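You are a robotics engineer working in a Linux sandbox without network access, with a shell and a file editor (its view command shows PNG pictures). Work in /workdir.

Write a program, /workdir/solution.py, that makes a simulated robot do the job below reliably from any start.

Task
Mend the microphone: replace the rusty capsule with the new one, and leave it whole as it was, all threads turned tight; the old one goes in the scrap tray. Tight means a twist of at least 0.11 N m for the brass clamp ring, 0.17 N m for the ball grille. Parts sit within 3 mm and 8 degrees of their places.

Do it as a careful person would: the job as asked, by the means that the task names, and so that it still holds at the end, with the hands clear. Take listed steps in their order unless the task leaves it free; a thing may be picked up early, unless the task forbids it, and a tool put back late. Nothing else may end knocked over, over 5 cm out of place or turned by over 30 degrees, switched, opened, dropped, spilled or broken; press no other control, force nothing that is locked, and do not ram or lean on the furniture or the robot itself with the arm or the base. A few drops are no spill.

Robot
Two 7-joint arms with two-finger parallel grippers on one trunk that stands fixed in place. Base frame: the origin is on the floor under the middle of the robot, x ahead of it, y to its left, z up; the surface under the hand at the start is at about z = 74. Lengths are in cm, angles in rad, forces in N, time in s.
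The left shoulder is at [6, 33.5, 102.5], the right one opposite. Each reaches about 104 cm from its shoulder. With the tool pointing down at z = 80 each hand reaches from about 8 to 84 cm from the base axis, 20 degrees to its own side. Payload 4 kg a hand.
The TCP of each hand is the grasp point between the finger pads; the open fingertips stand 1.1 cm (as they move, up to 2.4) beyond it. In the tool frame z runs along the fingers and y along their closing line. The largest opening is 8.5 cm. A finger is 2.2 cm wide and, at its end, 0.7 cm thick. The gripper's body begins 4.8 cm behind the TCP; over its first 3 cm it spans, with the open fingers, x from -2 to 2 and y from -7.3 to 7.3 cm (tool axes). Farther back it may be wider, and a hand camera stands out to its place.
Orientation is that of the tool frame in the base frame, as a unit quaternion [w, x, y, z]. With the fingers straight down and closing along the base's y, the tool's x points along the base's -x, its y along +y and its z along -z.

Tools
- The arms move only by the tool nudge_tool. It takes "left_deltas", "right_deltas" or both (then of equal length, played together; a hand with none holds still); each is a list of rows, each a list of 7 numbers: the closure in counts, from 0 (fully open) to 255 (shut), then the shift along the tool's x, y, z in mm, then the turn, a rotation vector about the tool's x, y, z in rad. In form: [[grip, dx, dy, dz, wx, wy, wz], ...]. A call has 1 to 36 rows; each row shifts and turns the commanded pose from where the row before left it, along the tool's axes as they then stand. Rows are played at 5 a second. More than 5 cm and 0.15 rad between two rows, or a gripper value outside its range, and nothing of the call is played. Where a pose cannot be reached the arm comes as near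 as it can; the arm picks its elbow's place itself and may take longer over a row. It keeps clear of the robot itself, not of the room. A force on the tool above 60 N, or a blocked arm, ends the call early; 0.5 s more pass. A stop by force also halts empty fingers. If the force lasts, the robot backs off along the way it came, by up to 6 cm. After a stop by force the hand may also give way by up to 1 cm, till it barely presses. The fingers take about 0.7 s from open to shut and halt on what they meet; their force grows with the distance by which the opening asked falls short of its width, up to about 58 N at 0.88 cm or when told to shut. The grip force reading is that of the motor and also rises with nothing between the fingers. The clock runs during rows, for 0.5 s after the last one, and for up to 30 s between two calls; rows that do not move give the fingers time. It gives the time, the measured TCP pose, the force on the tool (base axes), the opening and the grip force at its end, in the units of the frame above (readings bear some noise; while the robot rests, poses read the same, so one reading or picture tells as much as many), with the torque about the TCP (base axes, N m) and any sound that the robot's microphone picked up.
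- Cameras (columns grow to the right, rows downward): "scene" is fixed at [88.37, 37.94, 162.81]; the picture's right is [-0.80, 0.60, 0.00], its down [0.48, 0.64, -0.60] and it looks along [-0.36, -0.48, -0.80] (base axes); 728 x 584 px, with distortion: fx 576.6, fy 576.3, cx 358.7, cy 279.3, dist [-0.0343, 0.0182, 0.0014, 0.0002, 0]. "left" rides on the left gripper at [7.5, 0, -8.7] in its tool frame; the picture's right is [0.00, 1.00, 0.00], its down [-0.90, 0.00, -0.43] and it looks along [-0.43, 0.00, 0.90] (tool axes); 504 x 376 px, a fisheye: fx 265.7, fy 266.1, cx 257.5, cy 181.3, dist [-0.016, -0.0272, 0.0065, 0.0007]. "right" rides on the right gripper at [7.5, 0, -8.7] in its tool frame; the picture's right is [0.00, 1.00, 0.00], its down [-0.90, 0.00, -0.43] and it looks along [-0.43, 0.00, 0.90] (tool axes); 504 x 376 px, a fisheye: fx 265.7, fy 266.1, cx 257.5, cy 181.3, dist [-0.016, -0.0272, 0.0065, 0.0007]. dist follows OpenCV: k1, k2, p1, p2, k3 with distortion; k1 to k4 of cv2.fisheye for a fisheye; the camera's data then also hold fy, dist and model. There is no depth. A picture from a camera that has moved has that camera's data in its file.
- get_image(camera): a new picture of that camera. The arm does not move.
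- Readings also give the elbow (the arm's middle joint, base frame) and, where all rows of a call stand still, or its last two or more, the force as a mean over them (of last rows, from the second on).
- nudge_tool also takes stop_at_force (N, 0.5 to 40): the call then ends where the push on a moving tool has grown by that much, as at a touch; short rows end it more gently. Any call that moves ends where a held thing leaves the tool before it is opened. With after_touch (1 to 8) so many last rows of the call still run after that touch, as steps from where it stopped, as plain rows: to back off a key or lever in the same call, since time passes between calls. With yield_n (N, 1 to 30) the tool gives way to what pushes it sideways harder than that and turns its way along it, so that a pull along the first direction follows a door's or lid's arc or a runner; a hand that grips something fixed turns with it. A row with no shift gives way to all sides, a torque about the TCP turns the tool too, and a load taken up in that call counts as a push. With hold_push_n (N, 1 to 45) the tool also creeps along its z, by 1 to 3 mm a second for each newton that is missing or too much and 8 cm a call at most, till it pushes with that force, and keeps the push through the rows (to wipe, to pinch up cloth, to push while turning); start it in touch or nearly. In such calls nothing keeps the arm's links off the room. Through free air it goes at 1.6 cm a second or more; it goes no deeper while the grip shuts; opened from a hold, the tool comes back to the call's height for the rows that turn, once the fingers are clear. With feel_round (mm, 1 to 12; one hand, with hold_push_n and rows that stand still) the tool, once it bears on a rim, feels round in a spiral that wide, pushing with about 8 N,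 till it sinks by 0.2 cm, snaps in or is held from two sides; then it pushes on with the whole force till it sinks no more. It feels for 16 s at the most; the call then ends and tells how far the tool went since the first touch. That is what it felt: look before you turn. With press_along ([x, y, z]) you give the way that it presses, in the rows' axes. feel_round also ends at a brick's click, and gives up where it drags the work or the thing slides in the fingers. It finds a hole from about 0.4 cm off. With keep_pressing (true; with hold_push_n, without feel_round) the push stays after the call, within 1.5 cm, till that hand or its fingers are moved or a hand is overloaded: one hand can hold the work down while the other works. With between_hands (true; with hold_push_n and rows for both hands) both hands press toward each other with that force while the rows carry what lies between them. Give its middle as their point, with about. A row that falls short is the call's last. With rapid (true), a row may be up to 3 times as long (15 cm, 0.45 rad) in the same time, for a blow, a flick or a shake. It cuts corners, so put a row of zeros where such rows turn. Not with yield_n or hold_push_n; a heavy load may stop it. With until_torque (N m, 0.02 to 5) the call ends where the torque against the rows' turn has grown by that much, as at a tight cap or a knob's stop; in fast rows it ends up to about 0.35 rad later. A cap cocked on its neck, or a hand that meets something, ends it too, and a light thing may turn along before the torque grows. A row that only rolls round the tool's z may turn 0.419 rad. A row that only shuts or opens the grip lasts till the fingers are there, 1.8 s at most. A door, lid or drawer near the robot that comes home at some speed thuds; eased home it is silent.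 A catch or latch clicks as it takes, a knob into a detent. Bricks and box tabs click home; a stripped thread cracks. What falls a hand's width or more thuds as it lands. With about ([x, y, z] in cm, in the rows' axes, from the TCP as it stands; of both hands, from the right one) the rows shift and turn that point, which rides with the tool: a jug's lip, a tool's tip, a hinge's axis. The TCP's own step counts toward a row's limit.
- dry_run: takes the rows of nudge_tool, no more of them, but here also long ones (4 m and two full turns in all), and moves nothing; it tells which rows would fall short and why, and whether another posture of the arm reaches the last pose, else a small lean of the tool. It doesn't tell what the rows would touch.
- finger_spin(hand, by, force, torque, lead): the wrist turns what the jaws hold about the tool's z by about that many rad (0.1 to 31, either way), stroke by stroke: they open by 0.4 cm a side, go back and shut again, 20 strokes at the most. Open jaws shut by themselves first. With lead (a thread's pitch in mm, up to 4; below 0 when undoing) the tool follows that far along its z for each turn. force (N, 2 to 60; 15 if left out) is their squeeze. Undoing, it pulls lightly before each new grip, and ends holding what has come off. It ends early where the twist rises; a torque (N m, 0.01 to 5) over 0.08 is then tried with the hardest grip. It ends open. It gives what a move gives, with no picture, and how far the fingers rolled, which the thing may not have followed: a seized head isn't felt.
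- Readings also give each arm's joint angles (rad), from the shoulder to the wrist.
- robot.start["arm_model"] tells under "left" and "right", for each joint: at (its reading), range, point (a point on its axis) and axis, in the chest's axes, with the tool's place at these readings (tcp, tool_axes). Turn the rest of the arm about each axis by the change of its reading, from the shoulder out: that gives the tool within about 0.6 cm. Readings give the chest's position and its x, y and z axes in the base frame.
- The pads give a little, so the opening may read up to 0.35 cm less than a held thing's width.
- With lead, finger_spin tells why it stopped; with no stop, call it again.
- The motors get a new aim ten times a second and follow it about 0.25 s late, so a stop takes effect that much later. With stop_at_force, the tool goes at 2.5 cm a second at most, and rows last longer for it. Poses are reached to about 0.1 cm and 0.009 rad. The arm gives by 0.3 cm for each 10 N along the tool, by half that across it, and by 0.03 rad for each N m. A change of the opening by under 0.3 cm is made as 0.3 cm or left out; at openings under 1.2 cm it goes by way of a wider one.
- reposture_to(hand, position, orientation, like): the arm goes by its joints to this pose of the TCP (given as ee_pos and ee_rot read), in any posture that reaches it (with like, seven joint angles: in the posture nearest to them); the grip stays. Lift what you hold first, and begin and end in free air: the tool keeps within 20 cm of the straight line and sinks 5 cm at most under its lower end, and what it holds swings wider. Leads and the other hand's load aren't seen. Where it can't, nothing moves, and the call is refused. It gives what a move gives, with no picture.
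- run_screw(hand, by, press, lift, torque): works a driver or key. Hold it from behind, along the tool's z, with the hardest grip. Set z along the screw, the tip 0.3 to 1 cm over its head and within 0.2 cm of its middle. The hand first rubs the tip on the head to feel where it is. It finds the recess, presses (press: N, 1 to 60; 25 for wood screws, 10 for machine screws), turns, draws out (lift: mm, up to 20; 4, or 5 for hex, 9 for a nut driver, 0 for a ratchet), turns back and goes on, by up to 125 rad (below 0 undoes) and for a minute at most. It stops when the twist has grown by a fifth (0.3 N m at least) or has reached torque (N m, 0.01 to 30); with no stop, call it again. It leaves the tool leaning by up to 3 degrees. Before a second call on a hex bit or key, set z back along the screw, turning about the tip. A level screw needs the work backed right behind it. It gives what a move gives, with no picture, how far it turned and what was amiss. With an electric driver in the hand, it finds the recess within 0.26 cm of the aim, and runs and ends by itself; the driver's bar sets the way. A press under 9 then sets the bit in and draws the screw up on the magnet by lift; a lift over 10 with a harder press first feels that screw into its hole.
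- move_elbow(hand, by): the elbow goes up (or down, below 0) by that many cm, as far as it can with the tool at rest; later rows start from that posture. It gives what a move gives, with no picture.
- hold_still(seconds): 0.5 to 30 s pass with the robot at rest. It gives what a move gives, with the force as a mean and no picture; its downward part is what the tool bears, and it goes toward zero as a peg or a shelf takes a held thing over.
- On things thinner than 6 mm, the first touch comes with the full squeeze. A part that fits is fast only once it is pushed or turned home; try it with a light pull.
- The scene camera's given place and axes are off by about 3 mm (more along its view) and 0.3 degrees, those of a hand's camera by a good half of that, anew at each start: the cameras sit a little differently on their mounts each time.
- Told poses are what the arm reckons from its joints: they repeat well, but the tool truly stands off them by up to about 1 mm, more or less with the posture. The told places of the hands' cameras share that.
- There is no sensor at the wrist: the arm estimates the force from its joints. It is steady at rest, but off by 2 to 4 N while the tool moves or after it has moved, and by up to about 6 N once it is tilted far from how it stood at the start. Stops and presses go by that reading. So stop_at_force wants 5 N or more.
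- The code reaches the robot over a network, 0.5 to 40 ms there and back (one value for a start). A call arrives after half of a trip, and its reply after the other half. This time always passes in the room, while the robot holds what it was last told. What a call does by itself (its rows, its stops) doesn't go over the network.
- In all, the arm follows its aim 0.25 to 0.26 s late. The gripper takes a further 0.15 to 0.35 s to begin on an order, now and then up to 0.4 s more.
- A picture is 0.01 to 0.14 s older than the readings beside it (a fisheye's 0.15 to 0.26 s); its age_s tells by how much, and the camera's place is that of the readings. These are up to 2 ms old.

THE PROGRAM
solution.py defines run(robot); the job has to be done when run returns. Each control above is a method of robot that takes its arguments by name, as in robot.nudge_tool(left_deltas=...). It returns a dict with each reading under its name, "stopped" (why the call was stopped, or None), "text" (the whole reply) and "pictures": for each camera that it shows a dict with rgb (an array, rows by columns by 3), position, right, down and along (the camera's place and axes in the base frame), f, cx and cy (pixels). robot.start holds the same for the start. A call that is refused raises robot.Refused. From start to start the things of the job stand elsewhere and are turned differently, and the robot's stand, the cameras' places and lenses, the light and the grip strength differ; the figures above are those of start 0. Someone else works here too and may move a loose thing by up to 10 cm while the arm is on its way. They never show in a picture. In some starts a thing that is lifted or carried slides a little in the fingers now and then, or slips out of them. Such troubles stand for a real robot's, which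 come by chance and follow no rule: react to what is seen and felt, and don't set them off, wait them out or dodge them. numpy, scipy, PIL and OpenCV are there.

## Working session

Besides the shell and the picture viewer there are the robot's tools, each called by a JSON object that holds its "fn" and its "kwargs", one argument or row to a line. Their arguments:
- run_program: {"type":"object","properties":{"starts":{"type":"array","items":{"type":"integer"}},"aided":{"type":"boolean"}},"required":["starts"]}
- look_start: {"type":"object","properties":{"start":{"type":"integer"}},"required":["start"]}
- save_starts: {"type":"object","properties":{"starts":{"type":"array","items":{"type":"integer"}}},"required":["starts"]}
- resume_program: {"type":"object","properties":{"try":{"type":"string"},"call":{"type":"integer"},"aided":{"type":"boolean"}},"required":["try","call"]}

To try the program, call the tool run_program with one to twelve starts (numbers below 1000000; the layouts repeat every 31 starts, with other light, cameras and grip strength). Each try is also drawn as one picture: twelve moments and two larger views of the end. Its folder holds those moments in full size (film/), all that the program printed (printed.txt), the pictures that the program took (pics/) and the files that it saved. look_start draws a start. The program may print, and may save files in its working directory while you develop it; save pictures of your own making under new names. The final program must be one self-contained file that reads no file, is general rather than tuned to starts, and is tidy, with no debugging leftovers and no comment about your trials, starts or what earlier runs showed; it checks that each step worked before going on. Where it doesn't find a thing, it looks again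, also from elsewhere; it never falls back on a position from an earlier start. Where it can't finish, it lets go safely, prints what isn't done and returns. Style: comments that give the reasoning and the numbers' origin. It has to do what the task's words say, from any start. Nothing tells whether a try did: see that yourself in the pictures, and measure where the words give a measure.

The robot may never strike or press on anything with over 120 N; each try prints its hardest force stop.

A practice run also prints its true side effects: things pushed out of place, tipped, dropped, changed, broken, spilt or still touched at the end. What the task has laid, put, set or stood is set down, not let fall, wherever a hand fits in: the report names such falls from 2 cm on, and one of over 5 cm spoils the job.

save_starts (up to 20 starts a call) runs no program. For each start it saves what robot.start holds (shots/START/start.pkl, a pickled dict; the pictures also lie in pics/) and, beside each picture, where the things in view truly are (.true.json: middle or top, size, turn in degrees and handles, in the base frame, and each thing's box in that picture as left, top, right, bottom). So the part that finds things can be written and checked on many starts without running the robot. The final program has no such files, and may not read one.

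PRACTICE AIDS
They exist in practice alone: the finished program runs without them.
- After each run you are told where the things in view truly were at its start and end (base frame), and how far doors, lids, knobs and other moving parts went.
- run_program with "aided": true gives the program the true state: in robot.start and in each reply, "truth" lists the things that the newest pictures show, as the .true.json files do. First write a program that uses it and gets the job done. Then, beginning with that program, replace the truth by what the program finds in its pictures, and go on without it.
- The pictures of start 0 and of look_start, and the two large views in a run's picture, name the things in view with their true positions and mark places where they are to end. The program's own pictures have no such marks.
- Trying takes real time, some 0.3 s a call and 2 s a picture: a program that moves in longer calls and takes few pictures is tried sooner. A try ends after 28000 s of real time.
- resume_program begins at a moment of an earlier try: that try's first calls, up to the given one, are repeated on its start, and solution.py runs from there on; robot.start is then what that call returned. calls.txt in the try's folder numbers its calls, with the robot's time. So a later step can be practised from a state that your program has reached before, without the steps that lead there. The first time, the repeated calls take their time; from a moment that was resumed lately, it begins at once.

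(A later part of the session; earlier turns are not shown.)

```bash
cd /workdir && wc -l src/*.py && cat src/a_head.py src/b_view.py
```

```text
   71 src/a_head.py
  190 src/b_view.py
  143 src/c_arm.py
  329 src/d_job.py
  733 total
"""Replace the capsule of a vocal microphone that stands in a service stand.

The handle sits loose in its stand, so the left hand holds it from the side while the right hand
works from above: grille, pop filter and clamp ring come off and are parked on the table, the rusty
capsule goes to the scrap tray, the new one is pushed home, and the parts go back in reverse order.
Lengths are in cm and in the base frame, angles in rad, forces in N, twists in N m.
"""
from collections import namedtuple

import cv2
import numpy as np
from scipy.spatial.transform import Rotation

TABLE = 74.0
UP = np.array([0.0, 0.0, 1.0])


def rot(vector):
    return Rotation.from_rotvec(vector).as_matrix()


def rotvec(matrix):
    return Rotation.from_matrix(matrix).as_rotvec()


def at(xy, z):
    return np.array([xy[0], xy[1], z], float)


def length(v):
    return float(np.linalg.norm(v))


def unit(v):
    return v / length(v)


# A shape is a list of point sets: first its body, of which the silhouette shows, then sharp circles
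# on its top. Heights count from its foot. All sizes were measured in the hand cameras' pictures.
def round_shape(outline, circles=()):
    a = np.linspace(0, 2 * np.pi, 48, endpoint=False)
    return [np.vstack([np.c_[r * np.cos(a), r * np.sin(a), 0 * a + h] for r, h in rings])
            for rings in [outline] + [[circle] for circle in circles]]


def box_shape(x, y, z):
    return [np.array([[i * x, j * y, k * z] for i in (-0.5, 0.5) for j in (-0.5, 0.5) for k in (0, 1)])]


# A part has its seat (the height of its foot on the microphone), the width at which it is gripped,
# and its hold, the height of the TCP over its foot. The fingertips reach 2.4 cm beyond the TCP, so
# these holds keep them 0.2 to 0.3 cm above what lies under the part, or above the capsule's flange.
Part = namedtuple("Part", "name shape colour seat width hold")
BALL = [(2.5 * np.cos(a), 3.25 + 2.5 * np.sin(a)) for a in np.radians([-45, -25, 25, 45, 65, 85])]
GRILLE = Part("ball grille", round_shape([(2.03, 0), (2.05, 1.3), (2.56, 3.0), (2.56, 3.5)] + BALL, [(1.75, 5.27)]),
              "steel", 86.8, 5.15, 3.3)
FILTER = Part("pop filter", round_shape([(1.6, 0), (1.6, 2.3), (1.4, 2.7)]), "black", 89.0, 3.17, 2.75)
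RING = Part("clamp ring", round_shape([(1.55, 0), (1.55, 1.35)], [(1.03, 1.35)]), "brass", 87.6, 3.17, 2.6)
CAPSULE = round_shape([(0.58, 0), (1.17, 0.9), (1.17, 1.2), (0.98, 3.5), (0.9, 3.6)], [(0.91, 3.6)])
OLD = Part("rusty capsule", CAPSULE, "rust", 87.5, 1.96, 3.85)
NEW = Part("new capsule", CAPSULE, "steel", 87.5, 1.96, 3.85)

NECK_Z = 86.2  # the bare top of the handle: two threaded steps and the capsule's socket
NECK = round_shape([(1.88, 0), (1.88, 0.6), (1.77, 1.35), (1.28, 2.2)], [(0.7, 2.2), (1.28, 2.2), (1.77, 1.35)])
STAND = round_shape([(6.0, 0), (6.0, 1.4), (5.8, 1.6)])  # its foot plate
BLOCK = box_shape(6.0, 6.0, 1.8)  # the wooden block that holds the new capsule
IN_BLOCK = TABLE + 0.9  # the foot of the capsule in it
TRAY = box_shape(12.7, 8.7, 2.5)
TRAY_FLOOR = TABLE + 0.4


# ---------------------------------------------------------------------------------------- seeing

CELL = 0.25  # side of a cell in the plans of the table
PLAN = np.stack(np.meshgrid(np.arange(30, 100, CELL), np.arange(-65, 55, CELL), indexing="ij"), -1)

# Where a shape was found, how it is turned, and what share of its lines lie on edges in the picture.
Fit = namedtuple("Fit", "place turn quality")


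def disc(radius):
    n = int(radius / CELL)
    return (np.hypot(*np.mgrid[-n:n + 1, -n:n + 1]) <= radius / CELL).astype(np.float32)


def share(mask, outer, inner=0.0):
    """For each cell of a plan, the share of the disc or annulus round it that the mask covers."""
    whole, hole = disc(outer), disc(inner) * (inner > 0)
    total = [cv2.filter2D(mask.astype(np.float32), -1, k, borderType=cv2.BORDER_CONSTANT)
             for k in (whole, hole)]
    return (total[0] - total[1]) / (whole.sum() - hole.sum())


def sample(image, pixels):
    pixels = pixels.astype(np.float32)
    return cv2.remap(np.asarray(image, np.float32), pixels[..., 0], pixels[..., 1], cv2.INTER_LINEAR)


class View:
    """A picture with its camera. Things are told from the green table top by their colour."""

    def __init__(self, picture, shift=(0, 0, 0)):
        self.picture = picture
        self.eye = np.asarray(picture["position"], float) + shift
        self.axes = np.array([picture["right"], picture["down"], picture["along"]], float)
        rgb = cv2.GaussianBlur(picture["rgb"].astype(np.float32), (0, 0), 0.7)
        # After a square root, the grain is about as strong in dark as in light places.
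        down, right = np.gradient(np.sqrt(rgb), axis=(0, 1))
        self.slopes = np.dstack([np.sum(a * b, 2) for a, b in ((right, right), (right, down), (down, down))])
        # Ratios of the channels hold in shadow; the offset keeps the grain of black things small.
        log = np.log(rgb + 12)
        colour = np.dstack([log[..., 0] - log[..., 1], log[..., 1] - log[..., 2], log.mean(2)])
        seen = self.plan(colour)[::4, ::4].reshape(-1, 3)
        green = seen[(seen[:, 0] < -0.12) & (seen[:, 1] > -0.05)]
        # Each picture has its own cast and exposure, so all colours count from the table's.
        table = np.median(green, 0) if len(green) > 50 else np.array([-0.3, 0.15, 4.9])
        redder, yellower, lighter = np.moveaxis(colour - table, 2, 0)
        self.table = (np.abs(redder) < 0.16) & (np.abs(yellower) < 0.14) & (lighter > -0.85)
        self.colours = {name: mask & ~self.table for name, mask in dict(
            black=(lighter < -0.45) & (redder < 0.55) & (yellower < 0.15),
            red=(redder > 0.7) & (yellower < 0.25),
            wood=(redder > 0.15) & (redder < 0.9) & (yellower > -0.03) & (lighter > -0.5),
            brass=yellower > 0.15,
            rust=(redder > 0.55) & (yellower > 0.1),
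            steel=(redder < 0.55) & (yellower < 0.05) & (lighter > -0.45)).items()}
        # Bare metal mirrors the table and has dark holes; closing the mask fills those in.
        self.colours["steel"] = cv2.morphologyEx(self.colours["steel"].astype(np.uint8), cv2.MORPH_CLOSE,
                                                 disc(1.25).astype(np.uint8))

    def project(self, points):
        x, y, z = np.moveaxis((points - self.eye) @ self.axes.T, -1, 0)
        k = self.picture["dist"]
        if self.picture["model"] == "fisheye":
            r = np.hypot(x, y) + 1e-9
            t = np.arctan2(r, z)
            s = t * np.polyval([k[3], k[2], k[1], k[0], 1], t * t) / r
            u, v, valid = x * s, y * s, t < 1.05  # beyond this angle the lens shows black
        else:
            valid = z > 1
            x, y = x / np.maximum(z, 1), y / np.maximum(z, 1)
            q = x * x + y * y
            s = np.polyval([k[4], k[1], k[0], 1], q)
            u = x * s + 2 * k[2] * x * y + k[3] * (q + 2 * x * x)
            v = y * s + k[2] * (q + 2 * y * y) + 2 * k[3] * x * y
        pixels = np.stack([self.picture["f"] * u + self.picture["cx"],
                           self.picture["fy"] * v + self.picture["cy"]], -1)
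        return np.where(valid[..., None], pixels, -1e4)

    def plan(self, image, z=TABLE):
        """The image as it would look from straight above, if all it shows lay at height z."""
        return sample(image, self.project(np.dstack([PLAN, np.full(PLAN.shape[:2], z)])))

    def contour(self, points, count):
        """Evenly spaced points on the silhouette of a convex body, with pixels and outward normals."""
        rays = points - self.eye
        along = unit(rays.mean(0))
        across = unit(np.cross(self.axes[1], along))
        flat = np.c_[rays @ across, rays @ np.cross(along, across)] / (rays @ along)[:, None]
        hull = cv2.convexHull((1000 * flat).astype(np.float32), returnPoints=False).ravel()
        hull = np.r_[hull, hull[0]]
        way = np.r_[0, np.cumsum(np.linalg.norm(np.diff(flat[hull], axis=0), axis=1))]
        stops = (np.arange(count) + 0.5) / count * way[-1]
        rim, ahead, behind = (np.stack([np.interp((stops + d * way[-1]) % way[-1], way, c)
                                        for c in points[hull].T], -1) for d in (0, 0.004, -0.004))
        pixels = self.project(rim)
        normals = (self.project(ahead) - self.project(behind))[:, ::-1] * [1, -1]
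        normals /= np.linalg.norm(normals, axis=1, keepdims=True) + 1e-9
        return rim, pixels, normals * np.sign(np.sum(normals * (pixels - pixels.mean(0))))

    def lines(self, shape, place, turn):
        """Points along all lines of a shape, with pixels, normals and whether they are on its silhouette."""
        lines = [self.contour(points @ turn.T + place, 36 if i else 72) for i, points in enumerate(shape)]
        rim, pixels, normals = (np.vstack(values) for values in zip(*lines))
        return rim, pixels, normals, np.arange(len(rim)) < 72

    def edge(self, pixels, normals, outer):
        """How steep the picture is along the normals, and how well (0 to 1) that fits a thing's edge.

        The grain makes slopes of up to 0.2, a clear edge 0.7 or more. A slope across the normal is
        a sign of texture, and a silhouette counts in full only where the table begins.
        """
        xx, xy, yy = np.moveaxis(sample(self.slopes, pixels), -1, 0)
        x, y = normals[:, :1], normals[:, 1:]
        square = np.clip(x * x * xx + 2 * x * y * xy + y * y * yy, 0, xx + yy)
        along, across = np.sqrt(square), np.sqrt(xx + yy - square)
        begins = sample(self.table, pixels + 2.5 * normals[:, None]) - sample(self.table, pixels - 2.5 * normals[:, None])
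        return along, np.clip((along - across - 0.15) / 0.5, 0, 1) * np.where(outer[:, None] & (begins < 0.4), 0.4, 1)

    def fit(self, shape, place, turn=np.eye(3), reach=0.8, spin=False):
        """Slide a shape sideways, and spin it about the vertical if asked, till its lines lie on edges."""
        place = np.array(place, float)
        scale = self.picture["f"] / length(place + turn @ shape[0].mean(0) - self.eye)  # pixels a cm
        rim, pixels, normals, outer = self.lines(shape, place, turn)
        if pixels.min() < -1e3:
            return Fit(place, turn, 0.0)
        # First the best of all shifts within reach, so that a texture or a neighbour can't mislead.
        grid = np.linspace(-reach, reach, 2 * int(np.clip(reach * scale / 1.2, 2, 20)) + 1)
        shifts = np.stack(np.meshgrid(grid, grid), -1).reshape(-1, 2)
        motion = np.stack([self.project(rim + move) - pixels for move in 0.1 * np.eye(3)[:2]], 1) / 0.1
        votes = self.edge(pixels[:, None] + shifts @ motion, normals, outer)[1].sum(0)
        place += at(shifts[votes.argmax()], 0)
        # Then least squares on the edges nearby, with ever less weight for stray ones.
        steps = np.arange(-5, 5.1, 0.5)
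        for width in [4.0, 3.0] * spin + [2.0, 1.4, 1.0, 1.0]:
            rim, pixels, normals, outer = self.lines(shape, place, turn)
            slope, weights = self.edge(pixels[:, None] + steps[:, None] * normals[:, None], normals, outer)
            before, slope, after = slope[:, :-2], slope[:, 1:-1], slope[:, 2:]
            weights = weights[:, 1:-1] * ((slope > before) & (slope >= after))
            offsets = steps[1:-1] + 0.25 * np.clip((after - before) / (2 * slope - before - after + 1e-9), -1, 1)
            near = weights / (1 + (offsets / width) ** 2) ** 2
            offset, weight = offsets[np.arange(len(rim)), near.argmax(1)], near.max(1)
            moves = [[1, 0, 0], [0, 1, 0]] + [np.cross(UP, rim - place)] * spin
            rates = np.stack([np.sum((self.project(rim + 0.01 * np.array(move)) - pixels) * normals, 1) / 0.01
                              for move in moves], 1)
            normal = rates.T @ (weight[:, None] * rates) + 0.1 * scale ** 2 * np.eye(len(moves))
            step = np.linalg.solve(normal, rates.T @ (weight * offset))
            place += at(step, 0)
            turn = rot(step[2] * UP) @ turn if spin else turn
        return Fit(place, turn, float((weights * (np.abs(offsets) < 1.3)).max(1).mean()))

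    def covers(self, mask, points, sizes=(0.2, 0.45, 0.6, 0.7, 0.8, 0.9)):
        """The share that the mask covers of copies of a body's silhouette in these relative sizes."""
        _, pixels, _ = self.contour(points, 24)
        return float(sample(mask, pixels.mean(0) + np.multiply.outer(sizes, pixels - pixels.mean(0))).mean())

    def spots(self, colour, radius, z, count=4):
        """The likeliest middles of patches of that colour and size, with table round them."""
        score = share(self.plan(self.colours[colour], z), radius)
        score *= share(self.plan(self.table, z), 1.5 * radius + 1.7, 1.5 * radius + 0.7)
        found = []
        while len(found) < count and score.max() > 0.12:
            found.append(PLAN[np.unravel_index(score.argmax(), score.shape)])
            score[np.linalg.norm(PLAN - found[-1], axis=2) < 2 * radius + 1] = 0
        return found

    def find(self, shape, colour, radius, yaws=None, least=0.4):
        """The best fit of a shape that stands on the table, or None."""
        best, best_score = None, least
        for xy in self.spots(colour, radius, TABLE + shape[0][:, 2].mean()):
            for yaw in yaws or [0]:
                fit = self.fit(shape, at(xy, TABLE), rot(yaw * UP), 1 + radius / 4, spin=yaws is not None)
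                body = shape[0] @ fit.turn.T + fit.place
                score = (fit.quality * min(1, 2 * self.covers(self.colours[colour], body))
                         * min(1, 1.4 * self.covers(self.table, body, (1.2, 1.35))))
                if score > best_score:
                    best, best_score = fit._replace(quality=score), score
        return best

    def find_stand(self):
        return self.find(STAND, "black", 5.0)

    def find_tray(self):
        return self.find(TRAY, "red", 5.0, [i * np.pi / 9 for i in range(9)])

    def find_block(self):
        return self.find(BLOCK, "wood", 3.0, [i * np.pi / 8 for i in range(4)])

    def find_part(self, part):
        return self.find(part.shape, part.colour, part.width / 2, least=0.36 if part is GRILLE else 0.5)
```

```bash
cd /workdir && cat src/c_arm.py && cat mk.sh dev/log.py dev/lg.sh
```

```text
# ---------------------------------------------------------------------------------------- moving

DOWN = np.diag([-1.0, 1.0, -1.0])  # the tool's axes with the fingers down, at yaw 0
HAND = 31.0  # from the wrist to the TCP, by the arm's model
REACH = 72.8  # from the shoulder to the wrist; stretched straight it is 73.5
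ROLL_END = 2.85  # the wrist rolls 3.05 rad either way
OPEN = 8.5
LIGHT, FIRM, HARD = 0.45, 0.65, OPEN  # how far under a thing's width the jaws aim: 22, 36 and 58 N

# The tool is turned by yaw about the vertical and then tipped over by the rotation vector lean; jaws
# is the opening asked for. What a target leaves out stays as it was, but a new place gets its own lean.
Pose = namedtuple("Pose", "place yaw lean jaws", defaults=[None] * 4)


class Trouble(Exception):
    """A step didn't work out."""


def axes_of(pose):
    return rot(pose.lean) @ rot(pose.yaw * UP) @ DOWN


class Link:
    """The robot with its latest readings, and what it has heard."""

    def __init__(self, robot):
        self.robot, self.now, self.sounds = robot, robot.start, ""
        self.arms = Arm(self, "left"), Arm(self, "right")

    def call(self, control, **arguments):
        try:
            self.now = getattr(self.robot, control)(**arguments)
        except self.robot.Refused as reason:
            raise Trouble(f"a move was refused: {reason}") from None
        self.sounds += "".join(line for line in self.now["text"].split("\n") if line.startswith("heard"))

    def picture(self, camera):
        return self.robot.get_image(camera=camera)["pictures"][camera]

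    def play(self, paths, **options):
        """Run arms through their lists of poses; True if a touch, a twist or the like ended that early."""
        for first in range(0, max(map(len, paths.values())), 36):
            batch = {arm: poses[first:first + 36] for arm, poses in paths.items()}
            self.call("nudge_tool", **{f"{arm.side}_deltas": arm.rows(poses) for arm, poses in batch.items()}, **options)
            if self.now["stopped"]:
                # After a stop, the rows of both arms count from where the tools stand.
                for arm in self.arms:
                    arm.aim = min([arm.aim] + batch.get(arm, []), key=arm.miss)
                    arm.correct(1.0)
                return True
            for arm, poses in batch.items():
                arm.aim = poses[-1]
        return False


class Arm:
    """One arm. Rows count from the commanded pose, not the measured one, so that pose is kept here."""

    def __init__(self, link, side):
        self.link, self.side = link, side
        self.shoulder = np.array([6.0, 33.0 if side == "left" else -33.0, 102.5])
        self.aim = Pose(self.place, 0.0, np.zeros(3), OPEN)
        self.correct(1.0)

    def reading(self, name):
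        return np.array(self.link.now[f"{self.side}_{name}"], float)

    place = property(lambda self: self.reading("ee_pos"))
    axes = property(lambda self: Rotation.from_quat(np.roll(self.reading("ee_rot"), -1)).as_matrix())
    force = property(lambda self: self.reading("contact_force"))
    twist = property(lambda self: self.reading("torque")[2])
    opening = property(lambda self: float(self.reading("opening")))

    def miss(self, pose):
        return length(self.place - pose.place) + 10 * length(rotvec(self.axes.T @ axes_of(pose)))

    def correct(self, part):
        """Move what is taken for the commanded pose by that part of the way to the measured one."""
        aim = self.aim
        yaw = aim.yaw + rotvec(rot(aim.lean).T @ self.axes @ (rot(aim.yaw * UP) @ DOWN).T)[2]
        measured = self.place, yaw, rotvec(self.axes @ (rot(yaw * UP) @ DOWN).T)
        self.aim = Pose(*(a + part * (b - a) for a, b in zip(aim, measured)), aim.jaws)

    def yaw_at(self, roll):
        """The yaw at which the right wrist stands at this roll."""
        return self.aim.yaw + roll - self.reading("joint angles")[6]

    def lean_for(self, place, reach=REACH):
        """The least lean toward the shoulder that brings a place within reach."""
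        out = unit(at(place - self.shoulder, 0))
        for angle in np.arange(0, 0.95, 0.004):
            lean = angle * np.cross(out, UP)
            if length(place + rot(lean) @ (HAND * UP) - self.shoulder) <= reach:
                break
        return lean

    def path(self, targets, step=4.0, roll=0.22):
        """The poses, row by row, on straight lines through the targets."""
        poses, start = [], self.aim
        for end in targets:
            if end.place is not None:
                place = np.array(end.place, float)
                end = end._replace(place=place, lean=self.lean_for(place) if end.lean is None else end.lean)
            end = Pose(*(a if b is None else b for a, b in zip(start, end)))
            way, tip, turn = length(end.place - start.place), length(end.lean - start.lean), abs(end.yaw - start.yaw)
            # A row may turn by 0.15 rad, or by more if it only rolls and shifts by less than 1 mm.
            count = min(max(way / step, (tip + turn) / min(roll, 0.14)), max(way / min(step, 0.09), turn / roll, tip / 0.005))
            count = max(1, int(np.ceil(count - 1e-6)))
            poses += [Pose(*(a + (b - a) * (i + 1) / count for a, b in zip(start[:3], end)), end.jaws)
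                      for i in range(count)]
            start = end
        return poses

    def rows(self, poses):
        return [[float(np.clip(255 * (1 - b.jaws / OPEN), 0, 255)),
                 *np.round(10 * axes_of(a).T @ (b.place - a.place), 6).tolist(),
                 *np.round(rotvec(axes_of(a).T @ axes_of(b)), 7).tolist()]
                for a, b in zip([self.aim] + poses, poses)]

    def play(self, *targets, step=4.0, roll=0.22, **options):
        """A move that may be in touch with something; True if it was stopped."""
        return self.link.play({self: self.path(targets, step, roll)}, **options)

    def go(self, *targets, step=4.0):
        """A move through free air, checked at its end."""
        if self.play(*targets, step=step):
            raise Trouble(f"the {self.side} arm {self.link.now['stopped']}")
        if self.miss(self.aim) > 1.0:
            self.correct(1.0)
            raise Trouble(f"the {self.side} arm fell short")
        self.correct(0.3)  # a little each time, since the readings scatter by half a mm

    def raised(self, by):
        return Pose(self.aim.place + by * UP, lean=self.aim.lean)

    def squeeze(self, width, grip):
        self.play(Pose(jaws=width - grip))
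        return self.holds(width)

    def holds(self, width):
        return abs(self.opening - width) < 0.3 and self.reading("finger_force") > 5


#!/bin/bash
# mk.sh [extra dev files]: builds solution.py from src/
cat src/[a-z]_*.py "$@" > solution.py; python3 -m py_compile solution.py


# ---- dev logging (not part of the solution)
import time as _time, pickle as _pickle, traceback as _tb, sys as _sys
_LOG = open('log.txt', 'w')
def _w(s): _LOG.write(s + '\n'); _LOG.flush()
def _where():
    f, names = _sys._getframe(2), []
    while f:
        if isinstance(f.f_locals.get('self'), Job) and not f.f_code.co_name.startswith(('<', '_')) and f.f_code.co_name != 'run':
            p = f.f_locals.get('part')
            names.append(f.f_code.co_name + (':' + p.name.split()[-1] if p else ''))
        f = f.f_back
    return '/'.join(names[::-1])
def _truth(r):
    S = {'ball grille': 'G', 'black pop filter': 'F', 'brass clamp ring': 'R', 'rusty capsule': 'O', 'new capsule': 'N', 'microphone handle': 'H', 'service stand': 'S', 'capsule block': 'B', 'scrap tray': 'T', 'microphone leaflet': 'L'}
    out = []
    for t in r.get('truth', []):
        if 'centre' in t:
            x = f"{S.get(t['name'], t['name'])}{t['centre']}y{t['yaw']:.0f}t{t['tilt']}".replace(' ', '')
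            if _SEEN.get(t['name']) != x: out.append(x)
            _SEEN[t['name']] = x
    return ' '.join(out)
_SEEN = {}
_N = [0]; _J = []; _LAST = [[]]
_call, _picture, _fit = Link.call, Link.picture, View.fit
def _logcall(self, control, **a):
    _t = _time.time(); _call(self, control, **a); r = self.now; _N[0] += 1
    s = f"#{_N[0]} t={r['clock']:.1f} ({_time.time()-_t:.0f}) {_where()}"
    for side in ('right', 'left'):
        if side + '_deltas' in a or (side == 'right' and control != 'nudge_tool'):
            s += f" {side[0].upper()} p={r[side+'_ee_pos']} j7={r[side+'_joint angles'][6]:.2f} f={r[side+'_contact_force']} tz={r[side+'_torque'][2]} w={r[side+'_opening']} ff={r[side+'_finger_force']}".replace(', ', ',')
    if 'left_deltas' not in a: s += f" Lz={r['left_ee_pos'][2]} Lfz={r['left_contact_force'][2]} Ltz={r['left_torque'][2]}"
    if r['stopped']: s += ' STOP ' + r['stopped'][:200]
    for l in r['text'].split('\n'):
        if not l.startswith(('left', 'right', 'chest', 'clock', 'stopped')): s += ' {' + l[:150] + '}'
    _w(s); _J.append((_N[0], _where(), r['left_joint angles'], r['right_joint angles']))
    return r
def _logpic(self, camera):
    r = self.robot.get_image(camera=camera); _N[0] += 1
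    p = r['pictures'][camera]; _LAST[0] = r.get('truth', [])
    _w(f"#{_N[0]} PIC {camera} {_where()} {_truth(r)}")
    _pickle.dump({'pic': p, 'now': {k: v for k, v in self.now.items() if k not in ('pictures', 'arm_model')}, 'truth': r.get('truth'), 'where': _where()}, open(f'p{_N[0]:03d}.pkl', 'wb'))
    return p
def _logfit(self, solid, xy, *a, **k):
    out = _fit(self, solid, xy, *a, **k)
    if _sys._getframe(1).f_code.co_name != 'find': _w(f"     fit {_sys._getframe(1).f_code.co_name} {np.round(xy,2)} -> {np.round(out[0],2)} q={out[2]:.2f}")
    return out
_find = View.find
def _logfind(self, shape, colour, *a, **k):
    out = _find(self, shape, colour, *a, **k)
    _w(f"     find {colour} " + (f"{np.round(out[0],2)} q={out[2]:.2f}" if out else 'none'))
    return out
View.find = _logfind
Link.call, Link.picture, View.fit = _logcall, _logpic, _logfit
_run = run
def run(robot):
    t0, c0 = _time.time(), _time.process_time()
    _w('start ' + _truth(robot.start))
    try: _run(robot)
    except Exception: print(_tb.format_exc()[-900:])
    for c in ('scene', 'right', 'left'):
        r = robot.get_image(camera=c); _w(f'end {c} ' + _truth(r))
        _pickle.dump({'pic': r['pictures'][c], 'truth': r.get('truth')}, open(f'end_{c}.pkl', 'wb'))
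    _pickle.dump({'J': _J, 'model': robot.start.get('arm_model')}, open('joints.pk', 'wb'))
    print(f'real {_time.time()-t0:.0f} s, cpu {_time.process_time()-c0:.0f} s')
#!/bin/bash
# lg.sh run from to : compact log
awk -v a=$2 -v b=$3 '/^#/{n=substr($1,2)+0} n>=a&&n<=b' runs/$1/log.txt | sed -E 's/ Ltz=[-0-9.]+//; s/stopped in row/row/; s/: the force on the tool changed.*//; s/ \(right hand\)//' | cut -c1-${4:-210}
```

```bash
cd /workdir && cat src/d_job.py
```

```text
# --------------------------------------------------------------------------------------- the job

HOLD_Z = 83.3  # the left hand's grip: clear of the stand below and of the right fingers above
HANDLE_WIDTH = 3.17  # at that height
SIDEWAYS = np.array([-np.pi / 2, 0, 0])  # the lean that points the left fingers toward -y
LEFT_REST = Pose([45, 42, 115], np.pi / 2, np.zeros(3))  # clear of the tray and the leaflet
FRONT = -np.pi  # the yaw that puts the right camera in front, away from the leaflet
OVER_LEAFLET = 110.0  # the leaflet stands between robot and microphone, and is 26.5 cm high
OVER_GRILLE = 95.5  # with the TCP here the fingertips clear the whole microphone
CLEAR = 92.6  # over this height the foot of a carried part is clear of the opened microphone
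PITCH = 0.09  # of both threads


class Job:
    def __init__(self, robot):
        self.link = Link(robot)
        self.left, self.right = self.link.arms
        self.bias = np.zeros(3)  # how far the right camera sits off its told place, in the tool's axes
        self.axis = None  # the microphone's axis, as the right arm reckons places
        self.left_offset = np.zeros(2)  # what the left arm reckons differently
        self.seen = {}  # where the block, the tray and the parked parts were last seen

    # Looking

    def look(self):
        return View(self.link.picture("right"), self.right.axes @ self.bias)

    def travel(self, xy, z, yaw=FRONT, over=OVER_GRILLE, jaws=None):
        """Take the right hand up, across and down."""
        arm = self.right
        here, top = arm.aim.place, max(over, z)
        rise = [Pose(at(here, top)), Pose()] if here[2] < top - 0.3 else []
        sink = [Pose(at(xy, z))] if z < top else []
        arm.go(*rise, Pose(at(xy, top), yaw, jaws=jaws), *sink)

    def survey(self):
        """Find stand, block and tray roughly, and bring the right hand over the microphone."""
        views = [View(self.link.now["pictures"][camera]) for camera in ("scene", "left", "right")]
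        for view in views:
            for name, fit in (("stand", view.find_stand()), ("block", view.find_block()), ("tray", view.find_tray())):
                if fit:
                    self.seen[name] = fit.place[:2]
        if "stand" not in self.seen:
            raise Trouble("the microphone wasn't found")
        self.axis = self.seen["stand"]
        self.left.go(LEFT_REST)
        self.travel(self.axis, 100, 0.0, OVER_LEAFLET)

    def sight(self, shape, z):
        """The axis by one look at the microphone's head; None if that isn't where it was."""
        view = self.look()
        stand, head = view.find_stand(), view.fit(shape, at(self.axis, z), reach=1.0)
        if stand and length(stand.place[:2] - self.axis) > 1.0:
            self.axis = stand.place[:2]
            return None
        return head.place[:2] if head.quality > 0.3 else None

    def calibrate(self, shape, z, height, yaw):
        """Two looks from opposite sides: their mean is the axis, half their difference the camera's error."""
        for _ in range(4):
            self.travel(self.axis, height, yaw, over=max(height, self.right.aim.place[2]), jaws=OPEN)
            first, axes = self.sight(shape, z), self.right.axes
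            if first is None:
                continue
            self.right.go(Pose(at(first, height), 2 * (FRONT + np.pi / 2) - yaw))
            second = self.sight(shape, z)
            if second is not None and length(first - second) < 1.0:
                self.axis = (first + second) / 2
                self.bias += axes.T @ at(self.axis - first, 0)
                return
        raise Trouble("the microphone's head wasn't seen")

    # Holding the handle

    def beside(self, xy, gap, z=HOLD_Z, lean=SIDEWAYS):
        return Pose(at(xy + self.left_offset + (0, gap), z), np.pi / 2, lean)

    def hold_handle(self, shape, z):
        """Grip the handle from the left while the right camera watches the head."""
        left, upright = self.left, self.axis
        left.go(self.beside(upright, 20, 110, SIDEWAYS / 2), self.beside(upright, 12, 96), self.beside(upright, 5))
        upright = self.sight(shape, z)
        if upright is None:
            raise Trouble("the microphone was moved")
        left.go(self.beside(upright, 0), Pose(jaws=HANDLE_WIDTH + 0.6), step=2)
        if not left.squeeze(HANDLE_WIDTH, HARD):
            raise Trouble("the left hand missed the handle")
        for _ in range(3):
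            axis = self.sight(shape, z)
            if axis is None:
                raise Trouble("the microphone's head wasn't seen")
            self.axis = axis
            if length(axis - upright) < 0.12:
                break
            # The handle tips about its foot; the grip is half as high over that as the head.
            left.play(Pose(left.aim.place + at(0.5 * (upright - axis), 0), lean=SIDEWAYS))
        self.left_offset = left.aim.place[:2] - self.axis
        self.hold_z = left.place[2]

    def press_handle(self, force):
        """Press the handle into its stand; held sideways, the left hand gives by 0.055 cm a newton."""
        self.left.play(Pose(at(self.left.aim.place, self.hold_z - 0.055 * force), lean=self.left.aim.lean))

    def release_handle(self):
        left = self.left
        left.play(Pose(at(left.aim.place, self.hold_z), lean=left.aim.lean), Pose(jaws=OPEN))
        left.go(self.beside(self.axis, 6), self.beside(self.axis, 12, 96), self.beside(self.axis, 20, 110, SIDEWAYS / 2), LEFT_REST)

    # Parts on the table

    def free_spot(self, view):
        """The nearest place to the right of the microphone with room for a part and the fingers."""
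        bare = cv2.morphologyEx((view.plan(view.table) > 0.5).astype(np.uint8), cv2.MORPH_CLOSE, np.ones((3, 3), np.uint8))
        room = cv2.distanceTransform(bare, cv2.DIST_L2, 5) * CELL
        away = PLAN - self.axis
        distance = np.linalg.norm(away, axis=2)
        allowed = ((distance > 14) & (away[..., 0] > -3) & (away[..., 1] < -6)
                   & (np.linalg.norm(PLAN - self.right.shoulder[:2], axis=2) < 69))
        cost = np.where(allowed & (room > 4), distance + 8 * np.maximum(0, 5.5 - room), np.inf)
        if not np.isfinite(cost.min()):
            raise Trouble("no free place on the table")
        return PLAN[np.unravel_index(cost.argmin(), cost.shape)]

    def check_held(self, part):
        if not self.right.holds(part.width):
            raise Trouble(f"the {part.name} is not in the hand")

    def park(self, part):
        arm = self.right
        self.travel(self.axis + (-4, -16), CLEAR + part.hold, over=CLEAR + part.hold)
        self.check_held(part)
        spot = self.free_spot(self.look())
        arm.go(Pose(at(spot, 88)), Pose(at(spot, TABLE + part.hold + 1.2)))
        self.check_held(part)
        self.look()
        if not arm.play(arm.raised(-2.2), step=0.3, stop_at_force=5):
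            raise Trouble(f"the {part.name} didn't meet the table")
        arm.play(Pose(jaws=part.width + 1.6))
        self.seen[part.name] = spot

    def fetch(self, part):
        arm = self.right
        key, foot = ("block", IN_BLOCK) if part is NEW else (part.name, TABLE)
        self.travel(self.seen[key], 88, jaws=OPEN)
        view = self.look()
        fit = view.find_block() if part is NEW else view.find_part(part)
        if fit is None:
            raise Trouble(f"the {part.name} wasn't found")
        xy = self.seen[key] = fit.place[:2]
        arm.go(Pose(at(xy, 88)), Pose(at(xy, foot + part.hold + 3.5)))
        fit = self.look().fit(part.shape, at(xy, foot))
        if fit.quality < 0.35:
            raise Trouble(f"the {part.name} was moved")
        xy = fit.place[:2]
        if arm.play(Pose(at(xy, arm.aim.place[2]), jaws=part.width + 2), Pose(at(xy, foot + part.hold)), step=0.5, stop_at_force=10):
            raise Trouble(f"the fingers met something at the {part.name}")
        # Two grips at right angles put the part on the tool's axis.
        if not arm.squeeze(part.width, LIGHT):
            raise Trouble(f"the {part.name} wasn't gripped")
        arm.play(Pose(jaws=part.width + 1.2), Pose(yaw=max(FRONT - np.pi / 2, arm.yaw_at(-ROLL_END))))
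        if not arm.squeeze(part.width, HARD if part is NEW else FIRM):
            raise Trouble(f"the {part.name} wasn't gripped")
        self.look()
        arm.go(arm.raised(3), step=1.5)
        self.check_held(part)

    # Work on the microphone

    def straddle(self, part, yaw):
        self.travel(self.axis, OVER_GRILLE, yaw, jaws=part.width + 2)
        self.right.go(Pose(at(self.axis, part.seat + part.hold)), step=1.5)

    def unscrew(self, part):
        arm, left = self.right, self.left
        self.press_handle(8)
        self.straddle(part, arm.yaw_at(-ROLL_END))
        z, turned = part.seat + part.hold, 0.0
        for _ in range(7):
            if not arm.squeeze(part.width, FIRM):
                raise Trouble(f"the {part.name} wasn't gripped")
            gap = arm.place[2] - left.place[2]
            end = arm.yaw_at(ROLL_END)
            turned += end - arm.aim.yaw
            rise = PITCH * (end - arm.aim.yaw) / (2 * np.pi)
            z += rise
            # Drawn up by 1.5 mm, the part rises as it leaves its thread; resting on it, it would catch.
            stroke = [Pose(at(self.axis, z - rise + 0.15), arm.aim.yaw + 0.25), Pose(at(self.axis, z + 0.15), end)]
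            pull = [Pose(at(self.axis, z + 0.45))] if turned > 3 * np.pi else []
            arm.play(*stroke, *pull)
            if arm.place[2] - left.place[2] - gap > rise + 0.3:
                return self.lift_off(part)
            arm.go(Pose(at(self.axis, z)), Pose(jaws=part.width + 1.2), Pose(yaw=arm.yaw_at(-ROLL_END)))
        raise Trouble(f"the {part.name} doesn't come off")

    def lift_off(self, part):
        self.right.go(Pose(at(self.axis, CLEAR + part.hold)), step=1.0)
        self.check_held(part)

    def take_off(self, part):
        self.straddle(part, FRONT)
        if not self.right.squeeze(part.width, FIRM):
            raise Trouble(f"the {part.name} wasn't gripped")
        self.lift_off(part)

    def pull_capsule(self):
        arm, left = self.right, self.left
        self.straddle(OLD, FRONT)
        if not arm.squeeze(OLD.width, HARD):
            raise Trouble("the rusty capsule wasn't gripped")
        self.link.sounds = ""
        for _ in range(10):
            self.link.play({arm: arm.path([arm.raised(0.25)], 0.126), left: left.path([left.raised(-0.25)], 0.126)})
            if "pop" in self.link.sounds:
                break
        else:
            raise Trouble("the rusty capsule doesn't come out")
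        self.press_handle(0)
        self.lift_off(OLD)

    def scrap(self):
        arm = self.right
        middle = self.seen.get("tray", self.axis + (0, 21))

        def leaning(place):
            return Pose(place, FRONT, arm.lean_for(place, 70))

        arm.go(Pose(at(self.axis, 98)), leaning(at(middle, 98)), leaning(at(middle, 92)))
        self.check_held(OLD)
        fit = self.look().find_tray()
        if fit is None:
            raise Trouble("the scrap tray wasn't found")
        floor = at(fit.place, TRAY_FLOOR)
        lean = arm.lean_for(floor + (OLD.hold + 2) * UP, 70)
        place = floor + rot(lean) @ (OLD.hold * UP)
        arm.go(Pose(place + 6 * UP, lean=lean), Pose(place + 1.2 * UP, lean=lean))
        self.look()
        arm.play(arm.raised(-2.2), step=0.3, stop_at_force=5)
        arm.go(Pose(jaws=OLD.width + 1.6), arm.raised(5), leaning(at(middle, 92)))
        self.look()
        arm.go(leaning(at(middle, 98)), Pose(at(self.axis, 98)))

    def lower_on(self, part, yaw, top):
        """Lower a held part along the axis till it bears on something; top is where it could first touch."""
        arm = self.right
        self.travel(self.axis, CLEAR + part.hold, yaw, over=CLEAR + part.hold)
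        self.check_held(part)
        self.look()
        arm.go(Pose(at(self.axis, top + part.hold + 0.4)), step=1.5)
        self.link.picture("left")
        arm.play(Pose(at(self.axis, (top + part.seat) / 2 + part.hold)), Pose(at(self.axis, part.seat + part.hold - 0.6)), step=0.3, stop_at_force=6)
        self.link.picture("left")
        return arm.place[2] - part.hold - part.seat

    def insert_capsule(self):
        arm = self.right
        self.link.sounds = ""
        if self.lower_on(NEW, FRONT, 88.4) > 0.45:
            raise Trouble("the new capsule didn't enter")
        z, rest = arm.aim.place[2], arm.force[2]
        for _ in range(10):
            if "snap" in self.link.sounds or arm.force[2] - rest > 45:
                break
            arm.play(arm.raised(-0.25), step=0.125)
        arm.play(Pose(at(self.axis, z)), Pose(jaws=NEW.width + 2))
        if "snap" not in self.link.sounds:
            raise Trouble("the new capsule didn't snap in")

    def put_on(self, part):
        if self.lower_on(part, FRONT, 91.1) > 0.3:
            raise Trouble(f"the {part.name} didn't go down")
        self.right.play(Pose(jaws=part.width + 2))

    def screw_on(self, part, top, needed):
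        arm = self.right
        if self.lower_on(part, 0.0, top) > 0.5:
            raise Trouble(f"the {part.name} didn't go down")
        z, turned = arm.place[2], 0.0
        for _ in range(7):
            start, end = arm.aim.yaw, arm.yaw_at(-ROLL_END)
            sink = PITCH * (start - end) / (2 * np.pi)
            if arm.play(Pose(at(self.axis, z - 0.12)), Pose(at(self.axis, z - 0.12 - sink), end), until_torque=0.25):
                arm.play(Pose(yaw=arm.aim.yaw - 0.1), roll=0.035)
            turned += start - arm.aim.yaw
            z -= PITCH * (start - arm.aim.yaw) / (2 * np.pi)
            loaded = arm.twist
            arm.play(Pose(jaws=part.width + 1.2))
            print(f"{part.name}: {turned:.1f} rad, {loaded - arm.twist:.2f} N m")
            if loaded - arm.twist > needed + 0.12:
                return
            arm.go(Pose(at(self.axis, z), arm.yaw_at(ROLL_END)))
            if not arm.squeeze(part.width, LIGHT if part is GRILLE else FIRM):
                raise Trouble(f"the {part.name} wasn't gripped")
        raise Trouble(f"the {part.name} doesn't get tight")

    def run(self):
        self.survey()
        self.calibrate(GRILLE.shape, GRILLE.seat, 94.5, 0.0)
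        self.hold_handle(GRILLE.shape, GRILLE.seat)
        self.unscrew(GRILLE)
        self.park(GRILLE)
        self.take_off(FILTER)
        self.park(FILTER)
        self.unscrew(RING)
        self.park(RING)
        self.pull_capsule()
        self.release_handle()
        self.scrap()
        self.calibrate(NECK, NECK_Z, 91.5, 0.0)
        self.hold_handle(NECK, NECK_Z)
        self.fetch(NEW)
        self.insert_capsule()
        self.fetch(RING)
        self.screw_on(RING, 91.1, 0.11)
        self.fetch(FILTER)
        self.put_on(FILTER)
        self.fetch(GRILLE)
        self.screw_on(GRILLE, 91.8, 0.17)
        self.link.picture("left")
        self.release_handle()
        self.travel(self.axis + (3, -8), 103, jaws=OPEN)
        self.look()


def run(robot):
    job = Job(robot)
    try:
        job.run()
    except Trouble as trouble:
        print("Not done:", trouble)
```

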